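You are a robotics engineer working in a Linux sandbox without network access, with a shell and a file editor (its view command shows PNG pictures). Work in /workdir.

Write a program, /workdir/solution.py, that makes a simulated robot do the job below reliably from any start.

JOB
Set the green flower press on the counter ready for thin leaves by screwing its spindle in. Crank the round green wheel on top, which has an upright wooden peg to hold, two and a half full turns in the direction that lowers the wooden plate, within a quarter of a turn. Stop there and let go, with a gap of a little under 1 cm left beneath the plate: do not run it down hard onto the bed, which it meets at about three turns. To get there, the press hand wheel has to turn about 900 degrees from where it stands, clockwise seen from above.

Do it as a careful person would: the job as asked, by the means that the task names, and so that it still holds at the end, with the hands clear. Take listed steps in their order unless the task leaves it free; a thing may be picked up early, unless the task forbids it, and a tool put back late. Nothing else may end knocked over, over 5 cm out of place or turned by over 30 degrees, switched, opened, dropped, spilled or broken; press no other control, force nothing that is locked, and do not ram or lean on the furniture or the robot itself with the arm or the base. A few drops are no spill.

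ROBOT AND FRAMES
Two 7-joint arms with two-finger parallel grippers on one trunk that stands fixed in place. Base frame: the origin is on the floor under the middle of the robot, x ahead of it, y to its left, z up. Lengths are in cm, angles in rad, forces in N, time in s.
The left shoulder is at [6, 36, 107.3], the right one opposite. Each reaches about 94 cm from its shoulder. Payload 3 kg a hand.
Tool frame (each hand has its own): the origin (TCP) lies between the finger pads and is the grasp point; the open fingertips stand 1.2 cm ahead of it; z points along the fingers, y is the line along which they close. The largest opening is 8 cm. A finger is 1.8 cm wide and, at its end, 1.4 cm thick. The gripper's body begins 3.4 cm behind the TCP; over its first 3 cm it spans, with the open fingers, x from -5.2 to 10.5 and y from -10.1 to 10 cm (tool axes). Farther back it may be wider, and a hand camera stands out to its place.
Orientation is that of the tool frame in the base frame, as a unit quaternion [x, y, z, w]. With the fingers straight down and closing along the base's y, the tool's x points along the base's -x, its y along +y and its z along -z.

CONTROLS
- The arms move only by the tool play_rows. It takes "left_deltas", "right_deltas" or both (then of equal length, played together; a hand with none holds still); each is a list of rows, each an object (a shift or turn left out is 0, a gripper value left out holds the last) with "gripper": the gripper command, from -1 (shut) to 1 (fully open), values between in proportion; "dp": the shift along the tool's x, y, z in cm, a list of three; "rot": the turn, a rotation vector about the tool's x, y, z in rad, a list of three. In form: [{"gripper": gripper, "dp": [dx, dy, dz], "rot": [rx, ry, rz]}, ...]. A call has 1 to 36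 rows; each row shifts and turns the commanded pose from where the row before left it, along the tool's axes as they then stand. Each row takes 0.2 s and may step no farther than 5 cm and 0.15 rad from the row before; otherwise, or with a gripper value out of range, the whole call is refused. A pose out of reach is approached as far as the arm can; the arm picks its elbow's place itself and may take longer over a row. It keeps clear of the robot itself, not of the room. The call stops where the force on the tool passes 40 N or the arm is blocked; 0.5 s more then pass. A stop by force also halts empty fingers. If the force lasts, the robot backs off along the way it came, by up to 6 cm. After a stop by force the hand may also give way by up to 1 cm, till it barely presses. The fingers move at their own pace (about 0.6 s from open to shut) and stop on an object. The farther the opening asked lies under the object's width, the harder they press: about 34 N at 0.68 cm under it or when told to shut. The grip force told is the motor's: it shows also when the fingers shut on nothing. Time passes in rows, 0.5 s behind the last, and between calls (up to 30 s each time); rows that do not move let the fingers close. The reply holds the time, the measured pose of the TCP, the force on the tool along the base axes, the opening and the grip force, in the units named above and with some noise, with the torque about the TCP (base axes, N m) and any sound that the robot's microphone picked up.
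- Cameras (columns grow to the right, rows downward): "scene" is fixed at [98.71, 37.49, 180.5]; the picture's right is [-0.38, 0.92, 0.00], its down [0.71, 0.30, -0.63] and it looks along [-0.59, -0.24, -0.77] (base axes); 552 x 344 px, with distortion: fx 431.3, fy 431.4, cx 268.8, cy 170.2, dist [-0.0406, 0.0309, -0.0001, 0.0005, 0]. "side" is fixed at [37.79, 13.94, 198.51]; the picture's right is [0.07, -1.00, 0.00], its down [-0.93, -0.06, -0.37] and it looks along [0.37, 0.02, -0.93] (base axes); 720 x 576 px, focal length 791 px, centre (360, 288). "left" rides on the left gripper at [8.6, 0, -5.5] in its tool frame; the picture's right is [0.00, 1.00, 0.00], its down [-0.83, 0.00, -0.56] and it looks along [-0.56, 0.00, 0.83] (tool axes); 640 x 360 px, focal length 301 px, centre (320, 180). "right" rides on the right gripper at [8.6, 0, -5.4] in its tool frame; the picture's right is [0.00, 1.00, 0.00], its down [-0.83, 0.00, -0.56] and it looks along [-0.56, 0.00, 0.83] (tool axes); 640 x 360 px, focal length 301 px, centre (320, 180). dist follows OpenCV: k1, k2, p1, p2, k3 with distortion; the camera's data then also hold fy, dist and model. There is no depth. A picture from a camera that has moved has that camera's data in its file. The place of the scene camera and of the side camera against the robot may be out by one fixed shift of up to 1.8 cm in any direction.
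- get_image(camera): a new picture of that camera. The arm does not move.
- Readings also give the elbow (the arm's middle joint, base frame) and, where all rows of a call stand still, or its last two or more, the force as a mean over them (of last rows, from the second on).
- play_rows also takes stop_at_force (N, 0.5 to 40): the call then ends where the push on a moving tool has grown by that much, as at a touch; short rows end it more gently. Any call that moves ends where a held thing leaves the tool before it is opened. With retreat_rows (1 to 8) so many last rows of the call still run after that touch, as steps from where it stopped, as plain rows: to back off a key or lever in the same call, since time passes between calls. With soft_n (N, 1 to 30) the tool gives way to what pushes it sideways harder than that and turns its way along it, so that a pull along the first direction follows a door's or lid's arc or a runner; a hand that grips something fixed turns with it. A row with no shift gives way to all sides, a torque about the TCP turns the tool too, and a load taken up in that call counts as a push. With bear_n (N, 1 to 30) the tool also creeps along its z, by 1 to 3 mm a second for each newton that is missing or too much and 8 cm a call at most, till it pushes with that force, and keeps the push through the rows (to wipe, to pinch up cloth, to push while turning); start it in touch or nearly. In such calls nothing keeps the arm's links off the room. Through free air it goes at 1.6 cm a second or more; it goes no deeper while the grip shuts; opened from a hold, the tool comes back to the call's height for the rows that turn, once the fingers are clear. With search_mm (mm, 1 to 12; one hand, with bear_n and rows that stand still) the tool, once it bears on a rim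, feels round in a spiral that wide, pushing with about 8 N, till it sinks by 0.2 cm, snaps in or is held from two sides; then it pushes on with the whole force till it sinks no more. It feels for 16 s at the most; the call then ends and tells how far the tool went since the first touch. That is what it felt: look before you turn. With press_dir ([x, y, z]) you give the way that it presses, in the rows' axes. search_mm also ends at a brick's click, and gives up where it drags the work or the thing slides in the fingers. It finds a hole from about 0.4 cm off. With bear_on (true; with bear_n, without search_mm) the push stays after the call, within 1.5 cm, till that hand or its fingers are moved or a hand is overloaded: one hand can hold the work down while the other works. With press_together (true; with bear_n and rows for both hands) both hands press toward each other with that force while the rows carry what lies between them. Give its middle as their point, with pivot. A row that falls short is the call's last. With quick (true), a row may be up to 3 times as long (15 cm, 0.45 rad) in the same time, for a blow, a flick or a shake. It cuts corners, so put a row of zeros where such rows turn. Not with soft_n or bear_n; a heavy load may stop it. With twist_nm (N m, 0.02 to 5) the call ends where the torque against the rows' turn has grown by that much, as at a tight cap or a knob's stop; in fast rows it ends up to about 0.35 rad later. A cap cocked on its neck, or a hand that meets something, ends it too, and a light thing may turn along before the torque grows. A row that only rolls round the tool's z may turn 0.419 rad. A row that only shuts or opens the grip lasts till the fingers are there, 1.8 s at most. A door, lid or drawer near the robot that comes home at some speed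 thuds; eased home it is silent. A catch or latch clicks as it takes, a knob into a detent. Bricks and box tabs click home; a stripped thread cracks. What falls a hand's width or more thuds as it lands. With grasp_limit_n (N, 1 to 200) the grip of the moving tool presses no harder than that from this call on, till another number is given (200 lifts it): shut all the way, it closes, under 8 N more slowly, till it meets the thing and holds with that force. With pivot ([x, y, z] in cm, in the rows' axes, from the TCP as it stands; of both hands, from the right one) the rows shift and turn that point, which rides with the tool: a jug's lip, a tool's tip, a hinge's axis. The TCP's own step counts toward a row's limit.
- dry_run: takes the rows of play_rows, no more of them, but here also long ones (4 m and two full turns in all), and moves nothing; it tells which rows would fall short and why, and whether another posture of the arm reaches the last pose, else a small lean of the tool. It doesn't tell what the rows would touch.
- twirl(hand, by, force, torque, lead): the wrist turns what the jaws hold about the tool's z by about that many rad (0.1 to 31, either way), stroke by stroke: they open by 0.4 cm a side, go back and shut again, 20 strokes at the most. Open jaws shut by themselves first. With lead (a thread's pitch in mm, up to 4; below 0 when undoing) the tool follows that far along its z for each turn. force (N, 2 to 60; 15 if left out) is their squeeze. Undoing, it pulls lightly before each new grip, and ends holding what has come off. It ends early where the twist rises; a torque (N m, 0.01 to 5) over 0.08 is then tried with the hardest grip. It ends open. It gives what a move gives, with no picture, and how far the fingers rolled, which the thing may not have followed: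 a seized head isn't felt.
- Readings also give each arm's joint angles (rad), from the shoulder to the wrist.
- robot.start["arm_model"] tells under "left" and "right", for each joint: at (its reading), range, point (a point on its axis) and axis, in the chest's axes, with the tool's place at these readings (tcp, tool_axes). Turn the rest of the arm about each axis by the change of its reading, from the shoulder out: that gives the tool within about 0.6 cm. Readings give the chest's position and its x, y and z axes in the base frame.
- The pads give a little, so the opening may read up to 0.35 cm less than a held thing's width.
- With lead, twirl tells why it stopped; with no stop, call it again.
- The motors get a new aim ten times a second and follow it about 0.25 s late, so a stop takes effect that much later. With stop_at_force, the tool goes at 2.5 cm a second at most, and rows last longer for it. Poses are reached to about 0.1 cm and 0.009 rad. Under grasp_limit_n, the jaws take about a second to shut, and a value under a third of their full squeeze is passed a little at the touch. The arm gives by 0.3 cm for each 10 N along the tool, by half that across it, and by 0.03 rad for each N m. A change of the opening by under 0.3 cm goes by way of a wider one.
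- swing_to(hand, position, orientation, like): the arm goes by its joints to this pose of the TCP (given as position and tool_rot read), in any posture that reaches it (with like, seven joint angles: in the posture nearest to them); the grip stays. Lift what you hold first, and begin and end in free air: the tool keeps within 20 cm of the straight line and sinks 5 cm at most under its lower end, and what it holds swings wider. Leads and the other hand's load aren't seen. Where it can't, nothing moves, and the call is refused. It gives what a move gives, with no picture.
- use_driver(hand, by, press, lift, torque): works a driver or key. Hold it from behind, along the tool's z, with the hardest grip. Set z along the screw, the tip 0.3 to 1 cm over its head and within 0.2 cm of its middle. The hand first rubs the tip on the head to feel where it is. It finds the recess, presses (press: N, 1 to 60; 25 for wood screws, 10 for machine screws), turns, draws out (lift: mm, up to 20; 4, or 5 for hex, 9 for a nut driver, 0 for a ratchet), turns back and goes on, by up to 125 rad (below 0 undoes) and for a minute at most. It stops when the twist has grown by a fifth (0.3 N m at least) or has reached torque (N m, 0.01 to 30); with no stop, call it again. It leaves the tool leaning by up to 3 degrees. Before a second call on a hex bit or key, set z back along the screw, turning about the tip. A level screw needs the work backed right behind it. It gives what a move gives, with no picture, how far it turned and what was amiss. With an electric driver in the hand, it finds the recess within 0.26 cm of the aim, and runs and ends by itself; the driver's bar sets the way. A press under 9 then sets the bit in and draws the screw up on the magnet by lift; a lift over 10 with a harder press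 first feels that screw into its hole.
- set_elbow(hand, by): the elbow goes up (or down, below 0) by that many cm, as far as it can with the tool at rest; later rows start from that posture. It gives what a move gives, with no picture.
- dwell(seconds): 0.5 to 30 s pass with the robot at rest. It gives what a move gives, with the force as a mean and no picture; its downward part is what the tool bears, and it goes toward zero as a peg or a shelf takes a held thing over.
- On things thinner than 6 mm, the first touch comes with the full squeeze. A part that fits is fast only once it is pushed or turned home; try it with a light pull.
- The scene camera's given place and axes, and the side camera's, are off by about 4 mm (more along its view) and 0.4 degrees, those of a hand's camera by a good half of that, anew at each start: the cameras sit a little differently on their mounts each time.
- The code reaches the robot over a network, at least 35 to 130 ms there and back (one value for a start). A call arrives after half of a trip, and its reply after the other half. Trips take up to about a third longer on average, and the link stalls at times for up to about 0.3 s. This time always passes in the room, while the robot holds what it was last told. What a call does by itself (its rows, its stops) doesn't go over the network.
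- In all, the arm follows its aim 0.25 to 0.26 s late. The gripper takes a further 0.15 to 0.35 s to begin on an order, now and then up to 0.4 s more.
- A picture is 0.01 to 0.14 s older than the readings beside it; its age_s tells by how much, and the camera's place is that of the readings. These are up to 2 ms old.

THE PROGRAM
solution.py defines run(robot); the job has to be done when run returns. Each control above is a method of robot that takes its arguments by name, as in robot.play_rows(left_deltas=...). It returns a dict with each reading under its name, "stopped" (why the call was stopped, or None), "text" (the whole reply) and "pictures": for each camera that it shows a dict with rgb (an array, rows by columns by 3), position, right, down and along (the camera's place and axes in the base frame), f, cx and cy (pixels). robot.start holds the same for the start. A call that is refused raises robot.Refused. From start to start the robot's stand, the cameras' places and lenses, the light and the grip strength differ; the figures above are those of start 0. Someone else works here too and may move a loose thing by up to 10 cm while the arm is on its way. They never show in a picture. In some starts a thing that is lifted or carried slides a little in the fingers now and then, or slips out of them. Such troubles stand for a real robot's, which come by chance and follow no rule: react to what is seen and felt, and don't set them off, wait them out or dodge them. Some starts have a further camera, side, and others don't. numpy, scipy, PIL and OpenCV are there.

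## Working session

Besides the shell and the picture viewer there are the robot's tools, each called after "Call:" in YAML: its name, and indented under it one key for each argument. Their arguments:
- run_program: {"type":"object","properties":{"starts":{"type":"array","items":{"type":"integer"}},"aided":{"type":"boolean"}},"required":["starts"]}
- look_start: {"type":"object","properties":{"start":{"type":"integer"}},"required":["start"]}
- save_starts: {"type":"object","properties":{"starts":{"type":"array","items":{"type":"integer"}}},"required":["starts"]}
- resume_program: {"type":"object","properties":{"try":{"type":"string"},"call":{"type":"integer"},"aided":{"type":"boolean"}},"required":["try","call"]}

Start 0 reads:
t: 0.0
left_position: [37.31, 31.0, 141.66]
left_tool_rot: [0.0, 1.0, 0.0, 0.0]
left_force: [0.2, -0.2, 0.2]
left_moment: [0.02, -0.01, -0.02]
left_gripper_width: 8.03
left_finger_force: 0.0
left_joint angles: [0.037, -0.522, 0.068, 1.66, 0.037, 2.002, 0.11]
left_elbow: [-2.44, 35.73, 138.86]
right_position: [40.87, -3.88, 134.64]
right_tool_rot: [0.0, 1.0, 0.0, 0.0]
right_force: [0.2, -0.6, 0.3]
right_moment: [-0.03, 0.01, -0.02]
right_gripper_width: 8.0
right_finger_force: 0.1
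right_joint angles: [0.604, -0.18, 0.12, 1.553, 0.021, 1.765, 0.726]
right_elbow: [7.57, -33.72, 139.98]
chest position: [-0.01, 0.0, 107.3]
chest axes: [[1.0, -0.0002, 0.0], [0.0002, 1.0, 0.0], [0.0, 0.0, 1.0]]
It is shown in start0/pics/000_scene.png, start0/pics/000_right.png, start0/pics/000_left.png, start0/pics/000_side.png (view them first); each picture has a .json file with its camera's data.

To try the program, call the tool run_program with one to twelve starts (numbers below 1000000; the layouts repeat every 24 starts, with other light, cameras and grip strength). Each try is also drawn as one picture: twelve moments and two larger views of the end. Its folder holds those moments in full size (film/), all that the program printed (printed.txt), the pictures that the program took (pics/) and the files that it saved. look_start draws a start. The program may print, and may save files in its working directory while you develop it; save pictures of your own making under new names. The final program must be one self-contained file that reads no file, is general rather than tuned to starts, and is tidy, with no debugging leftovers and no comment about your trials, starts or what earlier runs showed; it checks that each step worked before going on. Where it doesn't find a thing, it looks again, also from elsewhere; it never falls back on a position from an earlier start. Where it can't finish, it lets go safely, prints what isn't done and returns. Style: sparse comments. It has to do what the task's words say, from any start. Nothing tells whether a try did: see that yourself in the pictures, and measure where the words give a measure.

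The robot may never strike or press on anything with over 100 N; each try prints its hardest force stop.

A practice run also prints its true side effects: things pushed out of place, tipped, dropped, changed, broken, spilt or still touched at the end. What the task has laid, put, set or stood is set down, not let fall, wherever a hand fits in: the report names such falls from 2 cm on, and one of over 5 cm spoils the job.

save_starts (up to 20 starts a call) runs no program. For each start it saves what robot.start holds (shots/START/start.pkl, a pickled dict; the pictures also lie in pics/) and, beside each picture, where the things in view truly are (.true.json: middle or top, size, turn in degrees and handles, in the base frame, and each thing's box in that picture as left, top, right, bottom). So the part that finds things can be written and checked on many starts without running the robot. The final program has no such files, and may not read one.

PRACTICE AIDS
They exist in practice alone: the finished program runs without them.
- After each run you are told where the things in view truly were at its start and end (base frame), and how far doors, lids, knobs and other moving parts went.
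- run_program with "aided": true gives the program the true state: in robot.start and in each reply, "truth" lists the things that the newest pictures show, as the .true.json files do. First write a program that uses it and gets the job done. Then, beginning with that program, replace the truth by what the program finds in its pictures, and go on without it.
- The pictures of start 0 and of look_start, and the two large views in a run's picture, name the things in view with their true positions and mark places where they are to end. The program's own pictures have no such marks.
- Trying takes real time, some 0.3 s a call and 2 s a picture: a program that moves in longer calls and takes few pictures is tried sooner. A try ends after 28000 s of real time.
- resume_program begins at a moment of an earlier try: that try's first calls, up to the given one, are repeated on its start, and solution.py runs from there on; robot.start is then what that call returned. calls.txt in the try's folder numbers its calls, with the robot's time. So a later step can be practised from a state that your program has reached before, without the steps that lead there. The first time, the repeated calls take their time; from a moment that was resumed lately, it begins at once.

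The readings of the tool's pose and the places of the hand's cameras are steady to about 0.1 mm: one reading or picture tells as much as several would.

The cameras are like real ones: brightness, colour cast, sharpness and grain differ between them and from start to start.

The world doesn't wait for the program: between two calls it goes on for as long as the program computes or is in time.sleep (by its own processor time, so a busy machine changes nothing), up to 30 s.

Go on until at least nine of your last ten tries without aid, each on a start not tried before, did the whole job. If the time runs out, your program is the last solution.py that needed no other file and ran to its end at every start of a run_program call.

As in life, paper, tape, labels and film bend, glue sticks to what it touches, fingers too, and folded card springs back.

```bash
cd /workdir; ls -laR . | head -50; for f in start0/pics/*.json; do echo $f; cat $f; echo; done
```

```text
.:
total 16
drwxr-xr-x  4 agent agent 4096 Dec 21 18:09 .
drwxr-xr-x 22 root  root  4096 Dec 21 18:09 ..
drwxr-xr-x  2 agent agent 4096 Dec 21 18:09 pics
drwxr-xr-x  3 agent agent 4096 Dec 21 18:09 start0

./pics:
total 8
drwxr-xr-x 2 agent agent 4096 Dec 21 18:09 .
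drwxr-xr-x 4 agent agent 4096 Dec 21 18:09 ..

./start0:
total 12
drwxr-xr-x 3 agent agent 4096 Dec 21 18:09 .
drwxr-xr-x 4 agent agent 4096 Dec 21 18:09 ..
drwxr-xr-x 2 agent agent 4096 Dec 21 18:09 pics

./start0/pics:
total 1484
drwxr-xr-x 2 agent agent   4096 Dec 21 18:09 .
drwxr-xr-x 3 agent agent   4096 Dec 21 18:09 ..
-rw-r--r-- 1 agent agent    191 Jan  1  1970 000_left.json
-rw-r--r-- 1 agent agent 310781 Jan  1  1970 000_left.png
-rw-r--r-- 1 agent agent    187 Jan  1  1970 000_right.json
-rw-r--r-- 1 agent agent 308026 Jan  1  1970 000_right.png
-rw-r--r-- 1 agent agent    273 Jan  1  1970 000_scene.json
-rw-r--r-- 1 agent agent 292349 Jan  1  1970 000_scene.png
-rw-r--r-- 1 agent agent    195 Jan  1  1970 000_side.json
-rw-r--r-- 1 agent agent 574353 Jan  1  1970 000_side.png
start0/pics/000_left.json
{"position": [28.72, 31.04, 147.14], "right": [-0.0003, 1.0, -0.0], "down": [0.8269, 0.0002, 0.5623], "along": [0.5623, 0.0002, -0.8269], "f": 301.0, "cx": 320.0, "cy": 180.0, "age_s": 0.101}
start0/pics/000_right.json
{"position": [32.3, -3.97, 140.13], "right": [-0.0001, 1.0, 0.0002], "down": [0.827, 0.0, 0.5621], "along": [0.5621, 0.0003, -0.827], "f": 301.0, "cx": 320.0, "cy": 180.0, "age_s": 0.073}
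start0/pics/000_scene.json
{"position": [98.71, 37.49, 180.5], "right": [-0.3826, 0.9239, 0.0], "down": [0.7146, 0.296, -0.6339], "along": [-0.5856, -0.2425, -0.7734], "f": 431.3, "cx": 268.8, "cy": 170.2, "fy": 431.4, "dist": [-0.0406, 0.0309, -0.0001, 0.0005, 0], "model": "radial", "age_s": 0.085}
start0/pics/000_side.json
{"position": [37.79, 13.94, 198.51], "right": [0.066, -0.9978, 0.0], "down": [-0.9272, -0.0613, -0.3696], "along": [0.3688, 0.0244, -0.9292], "f": 791.3, "cx": 360.0, "cy": 288.0, "age_s": 0.084}
```

View /workdir/start0/pics/000_scene.png

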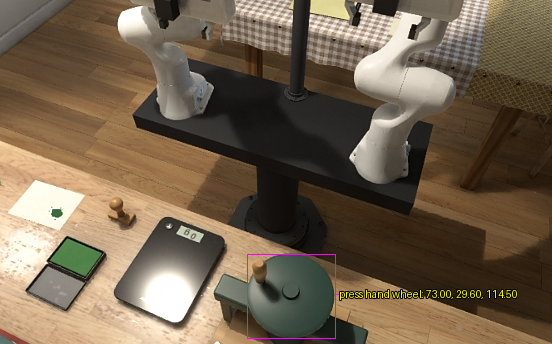

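View /workdir/start0/pics/000_right.png

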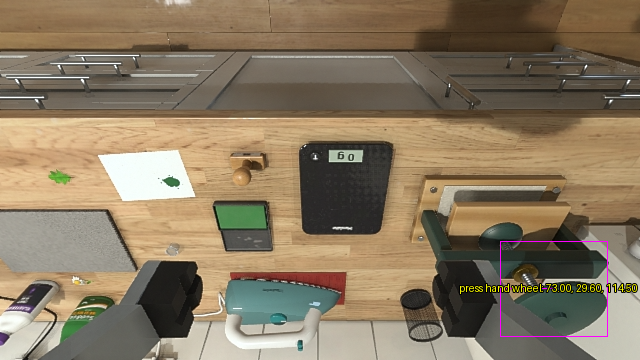

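View /workdir/start0/pics/000_left.png

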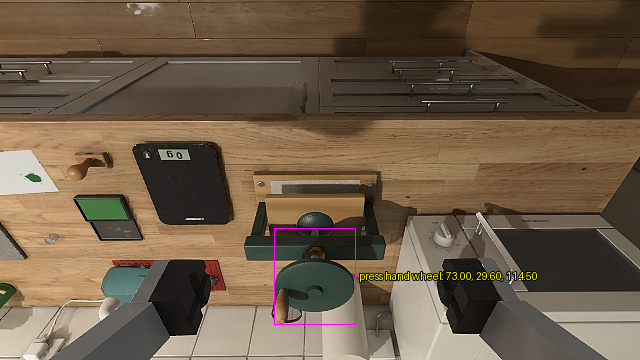

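View /workdir/start0/pics/000_side.png

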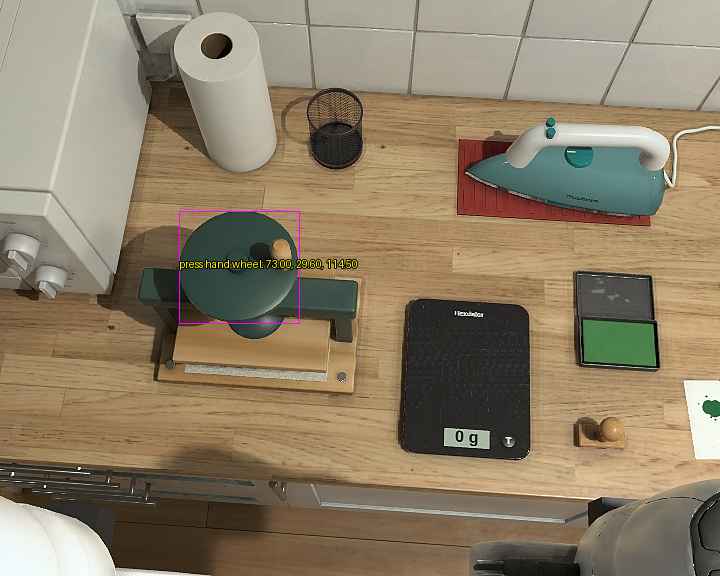

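Call:
save_starts:
  starts: [0,1,2,3,4,5,6,7,8,9,10,11,12,13,14,15,16,17,18,19]

```text
shots/0: start.pkl, pics/000_scene.true.json, pics/000_right.true.json, pics/000_left.true.json, pics/000_side.true.json
shots/1: start.pkl, pics/000_scene.true.json, pics/000_right.true.json, pics/000_left.true.json, pics/000_side.true.json
shots/2: start.pkl, pics/000_scene.true.json, pics/000_right.true.json, pics/000_left.true.json, pics/000_side.true.json
shots/3: start.pkl, pics/000_scene.true.json, pics/000_right.true.json, pics/000_left.true.json, pics/000_side.true.json
shots/4: start.pkl, pics/000_scene.true.json, pics/000_right.true.json, pics/000_left.true.json, pics/000_side.true.json
shots/5: start.pkl, pics/000_scene.true.json, pics/000_right.true.json, pics/000_left.true.json, pics/000_side.true.json
shots/6: start.pkl, pics/000_scene.true.json, pics/000_right.true.json, pics/000_left.true.json, pics/000_side.true.json
shots/7: start.pkl, pics/000_scene.true.json, pics/000_right.true.json, pics/000_left.true.json, pics/000_side.true.json
shots/8: start.pkl, pics/000_scene.true.json, pics/000_right.true.json, pics/000_left.true.json, pics/000_side.true.json
shots/9: start.pkl, pics/000_scene.true.json, pics/000_right.true.json, pics/000_left.true.json, pics/000_side.true.json
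shots/10: start.pkl, pics/000_scene.true.json, pics/000_right.true.json, pics/000_left.true.json, pics/000_side.true.json
shots/11: start.pkl, pics/000_scene.true.json, pics/000_right.true.json, pics/000_left.true.json, pics/000_side.true.json
shots/12: start.pkl, pics/000_scene.true.json, pics/000_right.true.json, pics/000_left.true.json, pics/000_side.true.json
shots/13: start.pkl, pics/000_scene.true.json, pics/000_right.true.json, pics/000_left.true.json, pics/000_side.true.json
shots/14: start.pkl, pics/000_scene.true.json, pics/000_right.true.json, pics/000_left.true.json, pics/000_side.true.json
shots/15: start.pkl, pics/000_scene.true.json, pics/000_right.true.json, pics/000_left.true.json, pics/000_side.true.json
shots/16: start.pkl, pics/000_scene.true.json, pics/000_right.true.json, pics/000_left.true.json, pics/000_side.true.json
shots/17: start.pkl, pics/000_scene.true.json, pics/000_right.true.json, pics/000_left.true.json, pics/000_side.true.json
shots/18: start.pkl, pics/000_scene.true.json, pics/000_right.true.json, pics/000_left.true.json, pics/000_side.true.json
shots/19: start.pkl, pics/000_scene.true.json, pics/000_right.true.json, pics/000_left.true.json, pics/000_side.true.json
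```

```bash
cd /workdir; nproc; free -g; python3 -c "import cv2, scipy, numpy; print(cv2.__version__, scipy.__version__, numpy.__version__)"; python3 --version
```

```text
2
               total        used        free      shared  buff/cache   available
Mem:               3           0           3           0           0           3
Swap:              0           0           0
4.12.0 1.16.1 2.3.5
Python 3.13.15
```

```bash
cd /workdir; cat shots/0/pics/*.true.json; python3 - <<'E'
import pickle, numpy as np
s=pickle.load(open('shots/0/start.pkl','rb'))
for k,v in s.items():
    if k=='pictures':
        for c,p in v.items(): print(c,{a:(b if a!='rgb' else b.shape) for a,b in p.items()})
    else: print(k,repr(v))
import json,glob
for i in range(20):
    s=pickle.load(open(f'shots/{i}/start.pkl','rb'))
    print(i,s['left_position'],s['right_position'],s['chest position'],list(s['pictures']))
    for f in sorted(glob.glob(f'shots/{i}/pics/*.true.json')):
        print('   ',f.split('/')[-1],open(f).read()[:400])
E
```

```text
{"time_s": 0.0, "things": [{"name": "press hand wheel", "centre": [73.0, 29.6, 114.5], "handles": [[73.0, 24.8, 119.2]], "moves": "turns", "axis": [0.0, 0.0, -1.0], "pivot": [73.0, 30.0, 115.0], "now": 0.0, "shut_open": [0.0, 1092.0], "box": [274, 228, 355, 324]}]}{"time_s": 0.0, "things": [{"name": "press hand wheel", "centre": [73.0, 29.6, 114.5], "handles": [[73.0, 24.8, 119.2]], "moves": "turns", "axis": [0.0, 0.0, -1.0], "pivot": [73.0, 30.0, 115.0], "now": 0.0, "shut_open": [0.0, 1092.0], "box": [500, 241, 607, 336]}]}{"time_s": 0.0, "things": [{"name": "press hand wheel", "centre": [73.0, 29.6, 114.5], "handles": [[73.0, 24.8, 119.2]], "moves": "turns", "axis": [0.0, 0.0, -1.0], "pivot": [73.0, 30.0, 115.0], "now": 0.0, "shut_open": [0.0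, 1092.0], "box": [247, 254, 335, 338]}]}{"time_s": 0.0, "things": [{"name": "press hand wheel", "centre": [73.0, 29.6, 114.5], "handles": [[73.0, 24.8, 119.2]], "moves": "turns", "axis": [0.0, 0.0, -1.0], "pivot": [73.0, 30.0, 115.0], "now": 0.0, "shut_open": [0.0, 1092.0], "box": [179, 211, 299, 323]}]}stopped None
text 't: 0.0\nleft_position: [37.31, 31.0, 141.66]\nleft_tool_rot: [0.0, 1.0, 0.0, 0.0]\nleft_force: [0.2, -0.2, 0.2]\nleft_moment: [0.02, -0.01, -0.02]\nleft_gripper_width: 8.03\nleft_finger_force: 0.0\nleft_joint angles: [0.037, -0.522, 0.068, 1.66, 0.037, 2.002, 0.11]\nleft_elbow: [-2.44, 35.73, 138.86]\nright_position: [40.87, -3.88, 134.64]\nright_tool_rot: [0.0, 1.0, 0.0, 0.0]\nright_force: [0.2, -0.6, 0.3]\nright_moment: [-0.03, 0.01, -0.02]\nright_gripper_width: 8.0\nright_finger_force: 0.1\nright_joint angles: [0.604, -0.18, 0.12, 1.553, 0.021, 1.765, 0.726]\nright_elbow: [7.57, -33.72, 139.98]\nchest position: [-0.01, 0.0, 107.3]\nchest axes: [[1.0, -0.0002, 0.0], [0.0002, 1.0, 0.0], [0.0, 0.0, 1.0]]'
t 0.0
left_position [37.31, 31.0, 141.66]
left_tool_rot [0.0, 1.0, 0.0, 0.0]
left_force [0.2, -0.2, 0.2]
left_moment [0.02, -0.01, -0.02]
left_gripper_width 8.03
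left_finger_force 0.0
left_joint angles [0.037, -0.522, 0.068, 1.66, 0.037, 2.002, 0.11]
left_elbow [-2.44, 35.73, 138.86]
right_position [40.87, -3.88, 134.64]
right_tool_rot [0.0, 1.0, 0.0, 0.0]
right_force [0.2, -0.6, 0.3]
right_moment [-0.03, 0.01, -0.02]
right_gripper_width 8.0
right_finger_force 0.1
right_joint angles [0.604, -0.18, 0.12, 1.553, 0.021, 1.765, 0.726]
right_elbow [7.57, -33.72, 139.98]
chest position [-0.01, 0.0, 107.3]
chest axes [[1.0, -0.0002, 0.0], [0.0002, 1.0, 0.0], [0.0, 0.0, 1.0]]
scene {'position': array([ 98.71,  37.49, 180.5 ]), 'right': array([-0.3826,  0.9239,  0.    ]), 'down': array([ 0.7146,  0.296 , -0.6339]), 'along': array([-0.5856, -0.2425, -0.7734]), 'f': 431.3, 'cx': 268.8, 'cy': 170.2, 'fy': 431.4, 'dist': array([-0.0406,  0.0309, -0.0001,  0.0005,  0.    ]), 'model': 'radial', 'age_s': 0.085, 'rgb': (344, 552, 3)}
right {'position': array([ 32.3 ,  -3.97, 140.13]), 'right': array([-1.e-04,  1.e+00,  2.e-04]), 'down': array([0.827 , 0.    , 0.5621]), 'along': array([ 5.621e-01,  3.000e-04, -8.270e-01]), 'f': 301.0, 'cx': 320.0, 'cy': 180.0, 'age_s': 0.073, 'rgb': (360, 640, 3)}
left {'position': array([ 28.72,  31.04, 147.14]), 'right': array([-3.e-04,  1.e+00, -0.e+00]), 'down': array([8.269e-01, 2.000e-04, 5.623e-01]), 'along': array([ 5.623e-01,  2.000e-04, -8.269e-01]), 'f': 301.0, 'cx': 320.0, 'cy': 180.0, 'age_s': 0.101, 'rgb': (360, 640, 3)}
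side {'position': array([ 37.79,  13.94, 198.51]), 'right': array([ 0.066 , -0.9978,  0.    ]), 'down': array([-0.9272, -0.0613, -0.3696]), 'along': array([ 0.3688,  0.0244, -0.9292]), 'f': 791.3, 'cx': 360.0, 'cy': 288.0, 'age_s': 0.084, 'rgb': (576, 720, 3)}
arm_model {'left': {'at': [0.037, -0.52185, 0.06737, 1.65963, 0.037, 2.00259, 0.11065], 'range': [[-2.86234, 2.86234], [-1.72788, 1.72788], [-2.86234, 2.86234], [0.10472, 3.03687], [-2.86234, 2.86234], [-0.57596, 3.12414], [-3.64774, 2.07694]], 'point': [[6.0, 36.0, 0.0], [6.0, 36.0, 0.0], [-9.74, 36.58, 27.39], [-2.63, 35.76, 31.5], [28.57, 31.98, 55.05], [28.57, 31.98, 55.05], [37.31, 31.01, 44.35]], 'axis': [[0.0, 0.0, -1.0], [0.037, 0.9993, 0.0], [0.4981, -0.0184, -0.8669], [0.0953, 0.9949, 0.0336], [-0.9026, 0.1006, -0.4185], [0.1107, 0.9939, 0.0], [0.0, 0.0, 1.0]], 'slides': [False, False, False, False, False, False, False], 'tcp': [37.31, 31.01, 34.35], 'tool_axes': [[-1.0, 0.0002, 0.0], [0.0002, 1.0, 0.0], [0.0, 0.0, -1.0]]}, 'right': {'at': [0.60441, -0.17925, 0.11973, 1.55422, 0.02164, 1.76523, 0.72676], 'range': [[-2.86234, 2.86234], [-1.72788, 1.72788], [-2.86234, 2.86234], [0.10472, 3.03687], [-2.86234, 2.86234], [-0.57596, 3.12414], [-3.64774, 2.07694]], 'point': [[6.0, -36.0, 0.0], [6.0, -36.0, 0.0], [1.37, -39.2, 31.09], [7.44, -33.81, 32.55], [34.29, -9.71, 48.07], [34.29, -9.71, 48.07], [40.87, -3.86, 37.37]], 'axis': [[0.0, 0.0, 1.0], [-0.5683, 0.8228, 0.0], [-0.1467, -0.1013, 0.984], [-0.661, 0.7501, -0.0213], [0.7334, 0.6517, 0.1933], [-0.6643, 0.7475, 0.0], [0.0, 0.0, -1.0]], 'slides': [False, False, False, False, False, False, False], 'tcp': [40.87, -3.86, 27.37], 'tool_axes': [[-1.0, 0.0002, 0.0], [0.0002, 1.0, 0.0], [0.0, 0.0, -1.0]]}}
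0 [37.31, 31.0, 141.66] [40.87, -3.88, 134.64] [-0.01, 0.0, 107.3] ['scene', 'right', 'left', 'side']
    000_left.true.json {"time_s": 0.0, "things": [{"name": "press hand wheel", "centre": [73.0, 29.6, 114.5], "handles": [[73.0, 24.8, 119.2]], "moves": "turns", "axis": [0.0, 0.0, -1.0], "pivot": [73.0, 30.0, 115.0], "now": 0.0, "shut_open": [0.0, 1092.0], "box": [274, 228, 355, 324]}]}
    000_right.true.json {"time_s": 0.0, "things": [{"name": "press hand wheel", "centre": [73.0, 29.6, 114.5], "handles": [[73.0, 24.8, 119.2]], "moves": "turns", "axis": [0.0, 0.0, -1.0], "pivot": [73.0, 30.0, 115.0], "now": 0.0, "shut_open": [0.0, 1092.0], "box": [500, 241, 607, 336]}]}
    000_scene.true.json {"time_s": 0.0, "things": [{"name": "press hand wheel", "centre": [73.0, 29.6, 114.5], "handles": [[73.0, 24.8, 119.2]], "moves": "turns", "axis": [0.0, 0.0, -1.0], "pivot": [73.0, 30.0, 115.0], "now": 0.0, "shut_open": [0.0, 1092.0], "box": [247, 254, 335, 338]}]}
    000_side.true.json {"time_s": 0.0, "things": [{"name": "press hand wheel", "centre": [73.0, 29.6, 114.5], "handles": [[73.0, 24.8, 119.2]], "moves": "turns", "axis": [0.0, 0.0, -1.0], "pivot": [73.0, 30.0, 115.0], "now": 0.0, "shut_open": [0.0, 1092.0], "box": [179, 211, 299, 323]}]}
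1 [46.22, 25.91, 132.81] [39.96, -9.39, 139.55] [0.0, -0.01, 107.3] ['scene', 'right', 'left', 'side']
    000_left.true.json {"time_s": 0.0, "things": [{"name": "press hand wheel", "centre": [73.0, 19.6, 114.5], "handles": [[73.0, 14.8, 119.2]], "moves": "turns", "axis": [0.0, 0.0, -1.0], "pivot": [73.0, 20.0, 115.0], "now": 0.0, "shut_open": [0.0, 1092.0], "box": [214, 227, 326, 356]}, {"name": "microwave power dial", "centre": [75.1, 47.6, 110.4], "handles": [[75.0, 47.6, 110.4]], "moves": "turns", "axis": [1.0, 0.0, 
    000_right.true.json {"time_s": 0.0, "things": [{"name": "press hand wheel", "centre": [73.0, 19.6, 114.5], "handles": [[73.0, 14.8, 119.2]], "moves": "turns", "axis": [0.0, 0.0, -1.0], "pivot": [73.0, 20.0, 115.0], "now": 0.0, "shut_open": [0.0, 1092.0], "box": [463, 228, 548, 314]}, {"name": "microwave power dial", "centre": [75.1, 47.6, 110.4], "handles": [[75.0, 47.6, 110.4]], "moves": "turns", "axis": [1.0, 0.0, 
    000_scene.true.json {"time_s": 0.0, "things": [{"name": "press hand wheel", "centre": [73.0, 19.6, 114.5], "handles": [[73.0, 14.8, 119.2]], "moves": "turns", "axis": [0.0, 0.0, -1.0], "pivot": [73.0, 20.0, 115.0], "now": 0.0, "shut_open": [0.0, 1092.0], "box": [228, 262, 316, 348]}, {"name": "microwave power dial", "centre": [75.1, 47.6, 110.4], "handles": [[75.0, 47.6, 110.4]], "moves": "turns", "axis": [1.0, 0.0, 
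    000_side.true.json {"time_s": 0.0, "things": [{"name": "press hand wheel", "centre": [73.0, 19.6, 114.5], "handles": [[73.0, 14.8, 119.2]], "moves": "turns", "axis": [0.0, 0.0, -1.0], "pivot": [73.0, 20.0, 115.0], "now": 0.0, "shut_open": [0.0, 1092.0], "box": [114, 293, 243, 416]}, {"name": "microwave power dial", "centre": [75.1, 47.6, 110.4], "handles": [[75.0, 47.6, 110.4]], "moves": "turns", "axis": [1.0, 0.0, 
2 [42.72, 22.99, 133.94] [39.8, -10.22, 140.01] [-0.01, 0.0, 107.3] ['scene', 'right', 'left', 'side']
    000_left.true.json {"time_s": 0.0, "things": [{"name": "press hand wheel", "centre": [73.0, 24.6, 114.5], "handles": [[73.0, 19.8, 119.2]], "moves": "turns", "axis": [0.0, 0.0, -1.0], "pivot": [73.0, 25.0, 115.0], "now": 0.0, "shut_open": [0.0, 1092.0], "box": [284, 236, 383, 360]}]}
    000_right.true.json {"time_s": 0.0, "things": [{"name": "press hand wheel", "centre": [73.0, 24.6, 114.5], "handles": [[73.0, 19.8, 119.2]], "moves": "turns", "axis": [0.0, 0.0, -1.0], "pivot": [73.0, 25.0, 115.0], "now": 0.0, "shut_open": [0.0, 1092.0], "box": [494, 226, 589, 314]}]}
    000_scene.true.json {"time_s": 0.0, "things": [{"name": "press hand wheel", "centre": [73.0, 24.6, 114.5], "handles": [[73.0, 19.8, 119.2]], "moves": "turns", "axis": [0.0, 0.0, -1.0], "pivot": [73.0, 25.0, 115.0], "now": 0.0, "shut_open": [0.0, 1092.0], "box": [374, 208, 453, 277]}]}
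    000_side.true.json {"time_s": 0.0, "things": [{"name": "press hand wheel", "centre": [73.0, 24.6, 114.5], "handles": [[73.0, 19.8, 119.2]], "moves": "turns", "axis": [0.0, 0.0, -1.0], "pivot": [73.0, 25.0, 115.0], "now": 0.0, "shut_open": [0.0, 1092.0], "box": [147, 232, 272, 353]}]}
3 [41.65, 24.89, 141.46] [47.29, -10.76, 132.54] [-0.0, -0.01, 107.31] ['scene', 'right', 'left', 'side']
    000_left.true.json {"time_s": 0.0, "things": [{"name": "press hand wheel", "centre": [73.0, 29.6, 114.5], "handles": [[73.0, 24.8, 119.2]], "moves": "turns", "axis": [0.0, 0.0, -1.0], "pivot": [73.0, 30.0, 115.0], "now": 0.0, "shut_open": [0.0, 1092.0], "box": [310, 215, 394, 311]}, {"name": "rubber stamp", "centre": [61.0, -17.0, 94.9], "size": [6.2, 3.2, 7.8], "yaw": -90.0, "tilt": 0, "foot_top_z": [91.0, 98.8], "
    000_right.true.json {"time_s": 0.0, "things": [{"name": "press hand wheel", "centre": [73.0, 29.6, 114.5], "handles": [[73.0, 24.8, 119.2]], "moves": "turns", "axis": [0.0, 0.0, -1.0], "pivot": [73.0, 30.0, 115.0], "now": 0.0, "shut_open": [0.0, 1092.0], "box": [563, 223, 640, 356]}, {"name": "rubber stamp", "centre": [61.0, -17.0, 94.9], "size": [6.2, 3.2, 7.8], "yaw": -90.0, "tilt": 0, "foot_top_z": [91.0, 98.8], "
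    000_scene.true.json {"time_s": 0.0, "things": [{"name": "press hand wheel", "centre": [73.0, 29.6, 114.5], "handles": [[73.0, 24.8, 119.2]], "moves": "turns", "axis": [0.0, 0.0, -1.0], "pivot": [73.0, 30.0, 115.0], "now": 0.0, "shut_open": [0.0, 1092.0], "box": [307, 256, 393, 341]}, {"name": "rubber stamp", "centre": [61.0, -17.0, 94.9], "size": [6.2, 3.2, 7.8], "yaw": -90.0, "tilt": 0, "foot_top_z": [91.0, 98.8], "
    000_side.true.json {"time_s": 0.0, "things": [{"name": "press hand wheel", "centre": [73.0, 29.6, 114.5], "handles": [[73.0, 24.8, 119.2]], "moves": "turns", "axis": [0.0, 0.0, -1.0], "pivot": [73.0, 30.0, 115.0], "now": 0.0, "shut_open": [0.0, 1092.0], "box": [186, 237, 304, 345]}, {"name": "rubber stamp", "centre": [61.0, -17.0, 94.9], "size": [6.2, 3.2, 7.8], "yaw": -90.0, "tilt": 0, "foot_top_z": [91.0, 98.8], "
4 [37.48, 16.74, 142.89] [50.33, -19.8, 135.42] [-0.01, -0.01, 107.33] ['scene', 'right', 'left', 'side']
    000_left.true.json {"time_s": 0.0, "things": [{"name": "press hand wheel", "centre": [73.0, 19.6, 114.5], "handles": [[73.0, 14.8, 119.2]], "moves": "turns", "axis": [0.0, 0.0, -1.0], "pivot": [73.0, 20.0, 115.0], "now": 0.0, "shut_open": [0.0, 1092.0], "box": [300, 224, 379, 316]}, {"name": "rubber stamp", "centre": [61.0, -27.0, 94.9], "size": [6.2, 3.2, 7.8], "yaw": -90.0, "tilt": 0, "foot_top_z": [91.0, 98.8], "
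    000_right.true.json {"time_s": 0.0, "things": [{"name": "press hand wheel", "centre": [73.0, 19.6, 114.5], "handles": [[73.0, 14.8, 119.2]], "moves": "turns", "axis": [0.0, 0.0, -1.0], "pivot": [73.0, 20.0, 115.0], "now": 0.0, "shut_open": [0.0, 1092.0], "box": [553, 198, 640, 316]}, {"name": "rubber stamp", "centre": [61.0, -27.0, 94.9], "size": [6.2, 3.2, 7.8], "yaw": -90.0, "tilt": 0, "foot_top_z": [91.0, 98.8], "
    000_scene.true.json {"time_s": 0.0, "things": [{"name": "press hand wheel", "centre": [73.0, 19.6, 114.5], "handles": [[73.0, 14.8, 119.2]], "moves": "turns", "axis": [0.0, 0.0, -1.0], "pivot": [73.0, 20.0, 115.0], "now": 0.0, "shut_open": [0.0, 1092.0], "box": [312, 262, 392, 341]}, {"name": "rubber stamp", "centre": [61.0, -27.0, 94.9], "size": [6.2, 3.2, 7.8], "yaw": -90.0, "tilt": 0, "foot_top_z": [91.0, 98.8], "
    000_side.true.json {"time_s": 0.0, "things": [{"name": "press hand wheel", "centre": [73.0, 19.6, 114.5], "handles": [[73.0, 14.8, 119.2]], "moves": "turns", "axis": [0.0, 0.0, -1.0], "pivot": [73.0, 20.0, 115.0], "now": 0.0, "shut_open": [0.0, 1092.0], "box": [277, 192, 389, 292]}, {"name": "rubber stamp", "centre": [61.0, -27.0, 94.9], "size": [6.2, 3.2, 7.8], "yaw": -90.0, "tilt": 0, "foot_top_z": [91.0, 98.8], "
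5 [47.28, 23.83, 137.65] [54.25, -14.93, 133.99] [-0.01, -0.01, 107.28] ['scene', 'right', 'left', 'side']
    000_left.true.json {"time_s": 0.0, "things": [{"name": "press hand wheel", "centre": [73.0, 24.6, 114.5], "handles": [[73.0, 19.8, 119.2]], "moves": "turns", "axis": [0.0, 0.0, -1.0], "pivot": [73.0, 25.0, 115.0], "now": 0.0, "shut_open": [0.0, 1092.0], "box": [277, 203, 375, 311]}, {"name": "rubber stamp", "centre": [61.0, -22.0, 94.9], "size": [6.2, 3.2, 7.8], "yaw": -90.0, "tilt": 0, "foot_top_z": [91.0, 98.8], "
    000_right.true.json {"time_s": 0.0, "things": [{"name": "press hand wheel", "centre": [73.0, 24.6, 114.5], "handles": [[73.0, 19.8, 119.2]], "moves": "turns", "axis": [0.0, 0.0, -1.0], "pivot": [73.0, 25.0, 115.0], "now": 0.0, "shut_open": [0.0, 1092.0], "box": [571, 183, 640, 294]}, {"name": "rubber stamp", "centre": [61.0, -22.0, 94.9], "size": [6.2, 3.2, 7.8], "yaw": -90.0, "tilt": 0, "foot_top_z": [91.0, 98.8], "
    000_scene.true.json {"time_s": 0.0, "things": [{"name": "press hand wheel", "centre": [73.0, 24.6, 114.5], "handles": [[73.0, 19.8, 119.2]], "moves": "turns", "axis": [0.0, 0.0, -1.0], "pivot": [73.0, 25.0, 115.0], "now": 0.0, "shut_open": [0.0, 1092.0], "box": [157, 253, 251, 350]}, {"name": "rubber stamp", "centre": [61.0, -22.0, 94.9], "size": [6.2, 3.2, 7.8], "yaw": -90.0, "tilt": 0, "foot_top_z": [91.0, 98.8], "
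    000_side.true.json {"time_s": 0.0, "things": [{"name": "press hand wheel", "centre": [73.0, 24.6, 114.5], "handles": [[73.0, 19.8, 119.2]], "moves": "turns", "axis": [0.0, 0.0, -1.0], "pivot": [73.0, 25.0, 115.0], "now": 0.0, "shut_open": [0.0, 1092.0], "box": [474, 335, 604, 463]}, {"name": "rubber stamp", "centre": [61.0, -22.0, 94.9], "size": [6.2, 3.2, 7.8], "yaw": -90.0, "tilt": 0, "foot_top_z": [91.0, 98.8], "
6 [48.62, 41.8, 135.67] [33.39, -3.48, 142.07] [-0.0, 0.01, 107.3] ['scene', 'right', 'left', 'side']
    000_left.true.json {"time_s": 0.0, "things": [{"name": "press hand wheel", "centre": [73.0, 29.6, 114.5], "handles": [[73.0, 24.8, 119.2]], "moves": "turns", "axis": [0.0, 0.0, -1.0], "pivot": [73.0, 30.0, 115.0], "now": 0.0, "shut_open": [0.0, 1092.0], "box": [179, 203, 283, 305]}, {"name": "microwave power dial", "centre": [75.1, 57.6, 110.4], "handles": [[75.0, 57.6, 110.4]], "moves": "turns", "axis": [1.0, 0.0, 
< truncated lines 59-80 >
...s": 0.0, "things": [{"name": "press hand wheel", "centre": [73.0, 19.6, 114.5], "handles": [[73.0, 14.8, 119.2]], "moves": "turns", "axis": [0.0, 0.0, -1.0], "pivot": [73.0, 20.0, 115.0], "now": 0.0, "shut_open": [0.0, 1092.0], "box": [128, 230, 229, 336]}]}
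    000_side.true.json {"time_s": 0.0, "things": [{"name": "press hand wheel", "centre": [73.0, 19.6, 114.5], "handles": [[73.0, 14.8, 119.2]], "moves": "turns", "axis": [0.0, 0.0, -1.0], "pivot": [73.0, 20.0, 115.0], "now": 0.0, "shut_open": [0.0, 1092.0], "box": [460, 309, 592, 435]}]}
11 [50.73, 30.65, 137.19] [39.06, -12.67, 140.05] [-0.0, -0.01, 107.3] ['scene', 'right', 'left', 'side']
    000_left.true.json {"time_s": 0.0, "things": [{"name": "press hand wheel", "centre": [73.0, 24.6, 114.5], "handles": [[73.0, 19.8, 119.2]], "moves": "turns", "axis": [0.0, 0.0, -1.0], "pivot": [73.0, 25.0, 115.0], "now": 0.0, "shut_open": [0.0, 1092.0], "box": [221, 188, 330, 296]}, {"name": "microwave power dial", "centre": [75.1, 52.6, 110.4], "handles": [[75.0, 52.6, 110.4]], "moves": "turns", "axis": [1.0, 0.0, 
    000_right.true.json {"time_s": 0.0, "things": [{"name": "press hand wheel", "centre": [73.0, 24.6, 114.5], "handles": [[73.0, 19.8, 119.2]], "moves": "turns", "axis": [0.0, 0.0, -1.0], "pivot": [73.0, 25.0, 115.0], "now": 0.0, "shut_open": [0.0, 1092.0], "box": [504, 230, 601, 332]}, {"name": "microwave power dial", "centre": [75.1, 52.6, 110.4], "handles": [[75.0, 52.6, 110.4]], "moves": "turns", "axis": [1.0, 0.0, 
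    000_scene.true.json {"time_s": 0.0, "things": [{"name": "press hand wheel", "centre": [73.0, 24.6, 114.5], "handles": [[73.0, 19.8, 119.2]], "moves": "turns", "axis": [0.0, 0.0, -1.0], "pivot": [73.0, 25.0, 115.0], "now": 0.0, "shut_open": [0.0, 1092.0], "box": [181, 254, 261, 345]}, {"name": "microwave power dial", "centre": [75.1, 52.6, 110.4], "handles": [[75.0, 52.6, 110.4]], "moves": "turns", "axis": [1.0, 0.0, 
    000_side.true.json {"time_s": 0.0, "things": [{"name": "press hand wheel", "centre": [73.0, 24.6, 114.5], "handles": [[73.0, 19.8, 119.2]], "moves": "turns", "axis": [0.0, 0.0, -1.0], "pivot": [73.0, 25.0, 115.0], "now": 0.0, "shut_open": [0.0, 1092.0], "box": [465, 321, 596, 449]}, {"name": "microwave power dial", "centre": [75.1, 52.6, 110.4], "handles": [[75.0, 52.6, 110.4]], "moves": "turns", "axis": [1.0, 0.0, 
12 [47.42, 30.87, 137.14] [46.67, -13.29, 134.28] [-0.01, -0.01, 107.31] ['scene', 'right', 'left', 'side']
    000_left.true.json {"time_s": 0.0, "things": [{"name": "press hand wheel", "centre": [73.0, 29.6, 114.5], "handles": [[73.0, 24.8, 119.2]], "moves": "turns", "axis": [0.0, 0.0, -1.0], "pivot": [73.0, 30.0, 115.0], "now": 0.0, "shut_open": [0.0, 1092.0], "box": [262, 206, 363, 317]}, {"name": "rubber stamp", "centre": [61.0, -17.0, 94.9], "size": [6.2, 3.2, 7.8], "yaw": -90.0, "tilt": 0, "foot_top_z": [91.0, 98.8], "
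    000_right.true.json {"time_s": 0.0, "things": [{"name": "press hand wheel", "centre": [73.0, 29.6, 114.5], "handles": [[73.0, 24.8, 119.2]], "moves": "turns", "axis": [0.0, 0.0, -1.0], "pivot": [73.0, 30.0, 115.0], "now": 0.0, "shut_open": [0.0, 1092.0], "box": [570, 217, 640, 338]}, {"name": "rubber stamp", "centre": [61.0, -17.0, 94.9], "size": [6.2, 3.2, 7.8], "yaw": -90.0, "tilt": 0, "foot_top_z": [91.0, 98.8], "
    000_scene.true.json {"time_s": 0.0, "things": [{"name": "press hand wheel", "centre": [73.0, 29.6, 114.5], "handles": [[73.0, 24.8, 119.2]], "moves": "turns", "axis": [0.0, 0.0, -1.0], "pivot": [73.0, 30.0, 115.0], "now": 0.0, "shut_open": [0.0, 1092.0], "box": [213, 262, 295, 345]}, {"name": "rubber stamp", "centre": [61.0, -17.0, 94.9], "size": [6.2, 3.2, 7.8], "yaw": -90.0, "tilt": 0, "foot_top_z": [91.0, 98.8], "
    000_side.true.json {"time_s": 0.0, "things": [{"name": "press hand wheel", "centre": [73.0, 29.6, 114.5], "handles": [[73.0, 24.8, 119.2]], "moves": "turns", "axis": [0.0, 0.0, -1.0], "pivot": [73.0, 30.0, 115.0], "now": 0.0, "shut_open": [0.0, 1092.0], "box": [232, 149, 351, 260]}, {"name": "rubber stamp", "centre": [61.0, -17.0, 94.9], "size": [6.2, 3.2, 7.8], "yaw": -90.0, "tilt": 0, "foot_top_z": [91.0, 98.8], "
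13 [43.02, 22.43, 135.94] [50.05, -21.88, 138.54] [0.0, 0.02, 107.28] ['scene', 'right', 'left', 'side']
    000_left.true.json {"time_s": 0.0, "things": [{"name": "press hand wheel", "centre": [73.0, 19.6, 114.5], "handles": [[73.0, 14.8, 119.2]], "moves": "turns", "axis": [0.0, 0.0, -1.0], "pivot": [73.0, 20.0, 115.0], "now": 0.0, "shut_open": [0.0, 1092.0], "box": [252, 229, 351, 346]}]}
    000_right.true.json {"time_s": 0.0, "things": [{"name": "press hand wheel", "centre": [73.0, 19.6, 114.5], "handles": [[73.0, 14.8, 119.2]], "moves": "turns", "axis": [0.0, 0.0, -1.0], "pivot": [73.0, 20.0, 115.0], "now": 0.0, "shut_open": [0.0, 1092.0], "box": [554, 189, 640, 294]}]}
    000_scene.true.json {"time_s": 0.0, "things": [{"name": "press hand wheel", "centre": [73.0, 19.6, 114.5], "handles": [[73.0, 14.8, 119.2]], "moves": "turns", "axis": [0.0, 0.0, -1.0], "pivot": [73.0, 20.0, 115.0], "now": 0.0, "shut_open": [0.0, 1092.0], "box": [122, 228, 220, 334]}]}
    000_side.true.json {"time_s": 0.0, "things": [{"name": "press hand wheel", "centre": [73.0, 19.6, 114.5], "handles": [[73.0, 14.8, 119.2]], "moves": "turns", "axis": [0.0, 0.0, -1.0], "pivot": [73.0, 20.0, 115.0], "now": 0.0, "shut_open": [0.0, 1092.0], "box": [456, 331, 585, 459]}]}
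14 [47.45, 27.91, 136.04] [49.98, -12.84, 133.93] [0.0, 0.01, 107.31] ['scene', 'right', 'left', 'side']
    000_left.true.json {"time_s": 0.0, "things": [{"name": "press hand wheel", "centre": [73.0, 24.6, 114.5], "handles": [[73.0, 19.8, 119.2]], "moves": "turns", "axis": [0.0, 0.0, -1.0], "pivot": [73.0, 25.0, 115.0], "now": 0.0, "shut_open": [0.0, 1092.0], "box": [245, 210, 349, 324]}, {"name": "letter scale tare button", "centre": [59.4, -9.5, 92.9], "handles": [[59.4, -9.5, 93.1]], "moves": "slides", "axis": [0.0, 0.
    000_right.true.json {"time_s": 0.0, "things": [{"name": "press hand wheel", "centre": [73.0, 24.6, 114.5], "handles": [[73.0, 19.8, 119.2]], "moves": "turns", "axis": [0.0, 0.0, -1.0], "pivot": [73.0, 25.0, 115.0], "now": 0.0, "shut_open": [0.0, 1092.0], "box": [548, 204, 640, 329]}, {"name": "letter scale tare button", "centre": [59.4, -9.5, 92.9], "handles": [[59.4, -9.5, 93.1]], "moves": "slides", "axis": [0.0, 0.
    000_scene.true.json {"time_s": 0.0, "things": [{"name": "press hand wheel", "centre": [73.0, 24.6, 114.5], "handles": [[73.0, 19.8, 119.2]], "moves": "turns", "axis": [0.0, 0.0, -1.0], "pivot": [73.0, 25.0, 115.0], "now": 0.0, "shut_open": [0.0, 1092.0], "box": [365, 195, 435, 252]}, {"name": "letter scale tare button", "centre": [59.4, -9.5, 92.9], "handles": [[59.4, -9.5, 93.1]], "moves": "slides", "axis": [0.0, 0.
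    000_side.true.json {"time_s": 0.0, "things": [{"name": "press hand wheel", "centre": [73.0, 24.6, 114.5], "handles": [[73.0, 19.8, 119.2]], "moves": "turns", "axis": [0.0, 0.0, -1.0], "pivot": [73.0, 25.0, 115.0], "now": 0.0, "shut_open": [0.0, 1092.0], "box": [163, 111, 297, 245]}, {"name": "letter scale tare button", "centre": [59.4, -9.5, 92.9], "handles": [[59.4, -9.5, 93.1]], "moves": "slides", "axis": [0.0, 0.
15 [42.28, 23.79, 141.98] [47.88, -19.15, 139.21] [0.0, -0.01, 107.3] ['scene', 'right', 'left', 'side']
    000_left.true.json {"time_s": 0.0, "things": [{"name": "press hand wheel", "centre": [73.0, 19.6, 114.5], "handles": [[73.0, 14.8, 119.2]], "moves": "turns", "axis": [0.0, 0.0, -1.0], "pivot": [73.0, 20.0, 115.0], "now": 0.0, "shut_open": [0.0, 1092.0], "box": [251, 211, 338, 305]}]}
    000_right.true.json {"time_s": 0.0, "things": [{"name": "press hand wheel", "centre": [73.0, 19.6, 114.5], "handles": [[73.0, 14.8, 119.2]], "moves": "turns", "axis": [0.0, 0.0, -1.0], "pivot": [73.0, 20.0, 115.0], "now": 0.0, "shut_open": [0.0, 1092.0], "box": [534, 196, 640, 300]}]}
    000_scene.true.json {"time_s": 0.0, "things": [{"name": "press hand wheel", "centre": [73.0, 19.6, 114.5], "handles": [[73.0, 14.8, 119.2]], "moves": "turns", "axis": [0.0, 0.0, -1.0], "pivot": [73.0, 20.0, 115.0], "now": 0.0, "shut_open": [0.0, 1092.0], "box": [153, 239, 251, 341]}]}
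    000_side.true.json {"time_s": 0.0, "things": [{"name": "press hand wheel", "centre": [73.0, 19.6, 114.5], "handles": [[73.0, 14.8, 119.2]], "moves": "turns", "axis": [0.0, 0.0, -1.0], "pivot": [73.0, 20.0, 115.0], "now": 0.0, "shut_open": [0.0, 1092.0], "box": [464, 326, 592, 451]}]}
16 [48.39, 29.3, 138.78] [40.63, -6.0, 137.38] [-0.02, -0.01, 107.29] ['scene', 'right', 'left', 'side']
    000_left.true.json {"time_s": 0.0, "things": [{"name": "press hand wheel", "centre": [73.0, 24.6, 114.5], "handles": [[73.0, 19.8, 119.2]], "moves": "turns", "axis": [0.0, 0.0, -1.0], "pivot": [73.0, 25.0, 115.0], "now": 0.0, "shut_open": [0.0, 1092.0], "box": [237, 194, 337, 297]}]}
    000_right.true.json {"time_s": 0.0, "things": [{"name": "press hand wheel", "centre": [73.0, 24.6, 114.5], "handles": [[73.0, 19.8, 119.2]], "moves": "turns", "axis": [0.0, 0.0, -1.0], "pivot": [73.0, 25.0, 115.0], "now": 0.0, "shut_open": [0.0, 1092.0], "box": [476, 231, 570, 321]}]}
    000_scene.true.json {"time_s": 0.0, "things": [{"name": "press hand wheel", "centre": [73.0, 24.6, 114.5], "handles": [[73.0, 19.8, 119.2]], "moves": "turns", "axis": [0.0, 0.0, -1.0], "pivot": [73.0, 25.0, 115.0], "now": 0.0, "shut_open": [0.0, 1092.0], "box": [215, 255, 308, 349]}]}
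    000_side.true.json {"time_s": 0.0, "things": [{"name": "press hand wheel", "centre": [73.0, 24.6, 114.5], "handles": [[73.0, 19.8, 119.2]], "moves": "turns", "axis": [0.0, 0.0, -1.0], "pivot": [73.0, 25.0, 115.0], "now": 0.0, "shut_open": [0.0, 1092.0], "box": [490, 212, 625, 343]}]}
17 [41.61, 24.95, 136.03] [46.21, -14.76, 136.82] [0.01, 0.01, 107.29] ['scene', 'right', 'left', 'side']
    000_left.true.json {"time_s": 0.0, "things": [{"name": "press hand wheel", "centre": [73.0, 19.6, 114.5], "handles": [[73.0, 14.8, 119.2]], "moves": "turns", "axis": [0.0, 0.0, -1.0], "pivot": [73.0, 20.0, 115.0], "now": 0.0, "shut_open": [0.0, 1092.0], "box": [234, 233, 332, 348]}]}
    000_right.true.json {"time_s": 0.0, "things": [{"name": "press hand wheel", "centre": [73.0, 19.6, 114.5], "handles": [[73.0, 14.8, 119.2]], "moves": "turns", "axis": [0.0, 0.0, -1.0], "pivot": [73.0, 20.0, 115.0], "now": 0.0, "shut_open": [0.0, 1092.0], "box": [510, 211, 624, 323]}]}
    000_scene.true.json {"time_s": 0.0, "things": [{"name": "press hand wheel", "centre": [73.0, 19.6, 114.5], "handles": [[73.0, 14.8, 119.2]], "moves": "turns", "axis": [0.0, 0.0, -1.0], "pivot": [73.0, 20.0, 115.0], "now": 0.0, "shut_open": [0.0, 1092.0], "box": [171, 260, 257, 350]}]}
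    000_side.true.json {"time_s": 0.0, "things": [{"name": "press hand wheel", "centre": [73.0, 19.6, 114.5], "handles": [[73.0, 14.8, 119.2]], "moves": "turns", "axis": [0.0, 0.0, -1.0], "pivot": [73.0, 20.0, 115.0], "now": 0.0, "shut_open": [0.0, 1092.0], "box": [215, 186, 334, 295]}]}
18 [56.94, 32.01, 135.3] [32.52, -8.45, 142.96] [-0.01, 0.01, 107.29] ['scene', 'right', 'left', 'side']
    000_left.true.json {"time_s": 0.0, "things": [{"name": "press hand wheel", "centre": [73.0, 24.6, 114.5], "handles": [[73.0, 19.8, 119.2]], "moves": "turns", "axis": [0.0, 0.0, -1.0], "pivot": [73.0, 25.0, 115.0], "now": 0.0, "shut_open": [0.0, 1092.0], "box": [188, 163, 317, 277]}, {"name": "microwave power dial", "centre": [75.0, 52.7, 110.4], "handles": [[75.0, 52.7, 110.4]], "moves": "turns", "axis": [1.0, 0.0, 
    000_right.true.json {"time_s": 0.0, "things": [{"name": "press hand wheel", "centre": [73.0, 24.6, 114.5], "handles": [[73.0, 19.8, 119.2]], "moves": "turns", "axis": [0.0, 0.0, -1.0], "pivot": [73.0, 25.0, 115.0], "now": 0.0, "shut_open": [0.0, 1092.0], "box": [467, 239, 543, 305]}, {"name": "microwave power dial", "centre": [75.0, 52.7, 110.4], "handles": [[75.0, 52.7, 110.4]], "moves": "turns", "axis": [1.0, 0.0, 
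    000_scene.true.json {"time_s": 0.0, "things": [{"name": "press hand wheel", "centre": [73.0, 24.6, 114.5], "handles": [[73.0, 19.8, 119.2]], "moves": "turns", "axis": [0.0, 0.0, -1.0], "pivot": [73.0, 25.0, 115.0], "now": 0.0, "shut_open": [0.0, 1092.0], "box": [225, 258, 300, 334]}, {"name": "microwave power dial", "centre": [75.0, 52.7, 110.4], "handles": [[75.0, 52.7, 110.4]], "moves": "turns", "axis": [1.0, 0.0, 
    000_side.true.json {"time_s": 0.0, "things": [{"name": "press hand wheel", "centre": [73.0, 24.6, 114.5], "handles": [[73.0, 19.8, 119.2]], "moves": "turns", "axis": [0.0, 0.0, -1.0], "pivot": [73.0, 25.0, 115.0], "now": 0.0, "shut_open": [0.0, 1092.0], "box": [274, 186, 386, 286]}, {"name": "microwave power dial", "centre": [75.0, 52.7, 110.4], "handles": [[75.0, 52.7, 110.4]], "moves": "turns", "axis": [1.0, 0.0, 
19 [53.72, 22.77, 134.78] [46.67, -13.26, 138.14] [-0.01, 0.01, 107.31] ['scene', 'right', 'left', 'side']
    000_left.true.json {"time_s": 0.0, "things": [{"name": "press hand wheel", "centre": [73.0, 19.6, 114.5], "handles": [[73.0, 14.8, 119.2]], "moves": "turns", "axis": [0.0, 0.0, -1.0], "pivot": [73.0, 20.0, 115.0], "now": 0.0, "shut_open": [0.0, 1092.0], "box": [233, 182, 353, 303]}, {"name": "press platen", "centre": [73.0, 20.0, 99.0], "moves": "slides", "axis": [0.0, 0.0, -1.0], "now": 0.0, "shut_open": [0.0, 4.8]
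    000_right.true.json {"time_s": 0.0, "things": [{"name": "press hand wheel", "centre": [73.0, 19.6, 114.5], "handles": [[73.0, 14.8, 119.2]], "moves": "turns", "axis": [0.0, 0.0, -1.0], "pivot": [73.0, 20.0, 115.0], "now": 0.0, "shut_open": [0.0, 1092.0], "box": [499, 205, 608, 313]}, {"name": "press platen", "centre": [73.0, 20.0, 99.0], "moves": "slides", "axis": [0.0, 0.0, -1.0], "now": 0.0, "shut_open": [0.0, 4.8]
    000_scene.true.json {"time_s": 0.0, "things": [{"name": "press hand wheel", "centre": [73.0, 19.6, 114.5], "handles": [[73.0, 14.8, 119.2]], "moves": "turns", "axis": [0.0, 0.0, -1.0], "pivot": [73.0, 20.0, 115.0], "now": 0.0, "shut_open": [0.0, 1092.0], "box": [205, 237, 306, 341]}, {"name": "press platen", "centre": [73.0, 20.0, 99.0], "moves": "slides", "axis": [0.0, 0.0, -1.0], "now": 0.0, "shut_open": [0.0, 4.8]
    000_side.true.json {"time_s": 0.0, "things": [{"name": "press hand wheel", "centre": [73.0, 19.6, 114.5], "handles": [[73.0, 14.8, 119.2]], "moves": "turns", "axis": [0.0, 0.0, -1.0], "pivot": [73.0, 20.0, 115.0], "now": 0.0, "shut_open": [0.0, 1092.0], "box": [148, 348, 286, 490]}, {"name": "press platen", "centre": [73.0, 20.0, 99.0], "moves": "slides", "axis": [0.0, 0.0, -1.0], "now": 0.0, "shut_open": [0.0, 4.8]
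```

```bash
cd /workdir; python3 - <<'E'
import pickle, numpy as np, json, glob, cv2
allth={}
for i in range(20):
    for f in sorted(glob.glob(f'shots/{i}/pics/*.true.json')):
        for t in json.load(open(f))['things']:
            if t['name']=='press hand wheel' and 'left' in f: print(i,t['pivot'],t['handles'],t['now'])
            if 'press' in t['name']: allth[t['name']]={k:v for k,v in t.items()}
for k,v in allth.items(): print(v)
ims=[]
for i in range(20):
    s=pickle.load(open(f'shots/{i}/start.pkl','rb'))
    im=s['pictures']['left']['rgb'][:,:,::-1].copy()
    im=cv2.resize(im,(480,270),interpolation=cv2.INTER_AREA)
    cv2.putText(im,str(i),(5,20),0,0.7,(0,255,255),2)
    ims.append(im)
cv2.imwrite('m_left.png',np.vstack([np.hstack(ims[r*4:r*4+4]) for r in range(5)]))
E
```

```text
0 [73.0, 30.0, 115.0] [[73.0, 24.8, 119.2]] 0.0
1 [73.0, 20.0, 115.0] [[73.0, 14.8, 119.2]] 0.0
2 [73.0, 25.0, 115.0] [[73.0, 19.8, 119.2]] 0.0
3 [73.0, 30.0, 115.0] [[73.0, 24.8, 119.2]] 0.0
4 [73.0, 20.0, 115.0] [[73.0, 14.8, 119.2]] 0.0
5 [73.0, 25.0, 115.0] [[73.0, 19.8, 119.2]] 0.0
6 [73.0, 30.0, 115.0] [[73.0, 24.8, 119.2]] 0.0
7 [73.0, 20.0, 115.0] [[73.0, 14.8, 119.2]] 0.0
8 [73.0, 25.0, 115.0] [[73.0, 19.8, 119.2]] 0.0
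9 [73.0, 30.0, 115.0] [[73.0, 24.8, 119.2]] 0.0
10 [73.0, 20.0, 115.0] [[73.0, 14.8, 119.2]] 0.0
11 [73.0, 25.0, 115.0] [[73.0, 19.8, 119.2]] 0.0
12 [73.0, 30.0, 115.0] [[73.0, 24.8, 119.2]] 0.0
13 [73.0, 20.0, 115.0] [[73.0, 14.8, 119.2]] 0.0
14 [73.0, 25.0, 115.0] [[73.0, 19.8, 119.2]] 0.0
15 [73.0, 20.0, 115.0] [[73.0, 14.8, 119.2]] 0.0
16 [73.0, 25.0, 115.0] [[73.0, 19.8, 119.2]] 0.0
17 [73.0, 20.0, 115.0] [[73.0, 14.8, 119.2]] 0.0
18 [73.0, 25.0, 115.0] [[73.0, 19.8, 119.2]] 0.0
19 [73.0, 20.0, 115.0] [[73.0, 14.8, 119.2]] 0.0
{'name': 'press hand wheel', 'centre': [73.0, 19.6, 114.5], 'handles': [[73.0, 14.8, 119.2]], 'moves': 'turns', 'axis': [0.0, 0.0, -1.0], 'pivot': [73.0, 20.0, 115.0], 'now': 0.0, 'shut_open': [0.0, 1092.0], 'box': [148, 348, 286, 490]}
{'name': 'press platen', 'centre': [73.0, 20.0, 99.0], 'moves': 'slides', 'axis': [0.0, 0.0, -1.0], 'now': 0.0, 'shut_open': [0.0, 4.8], 'box': [156, 334, 323, 531]}
```

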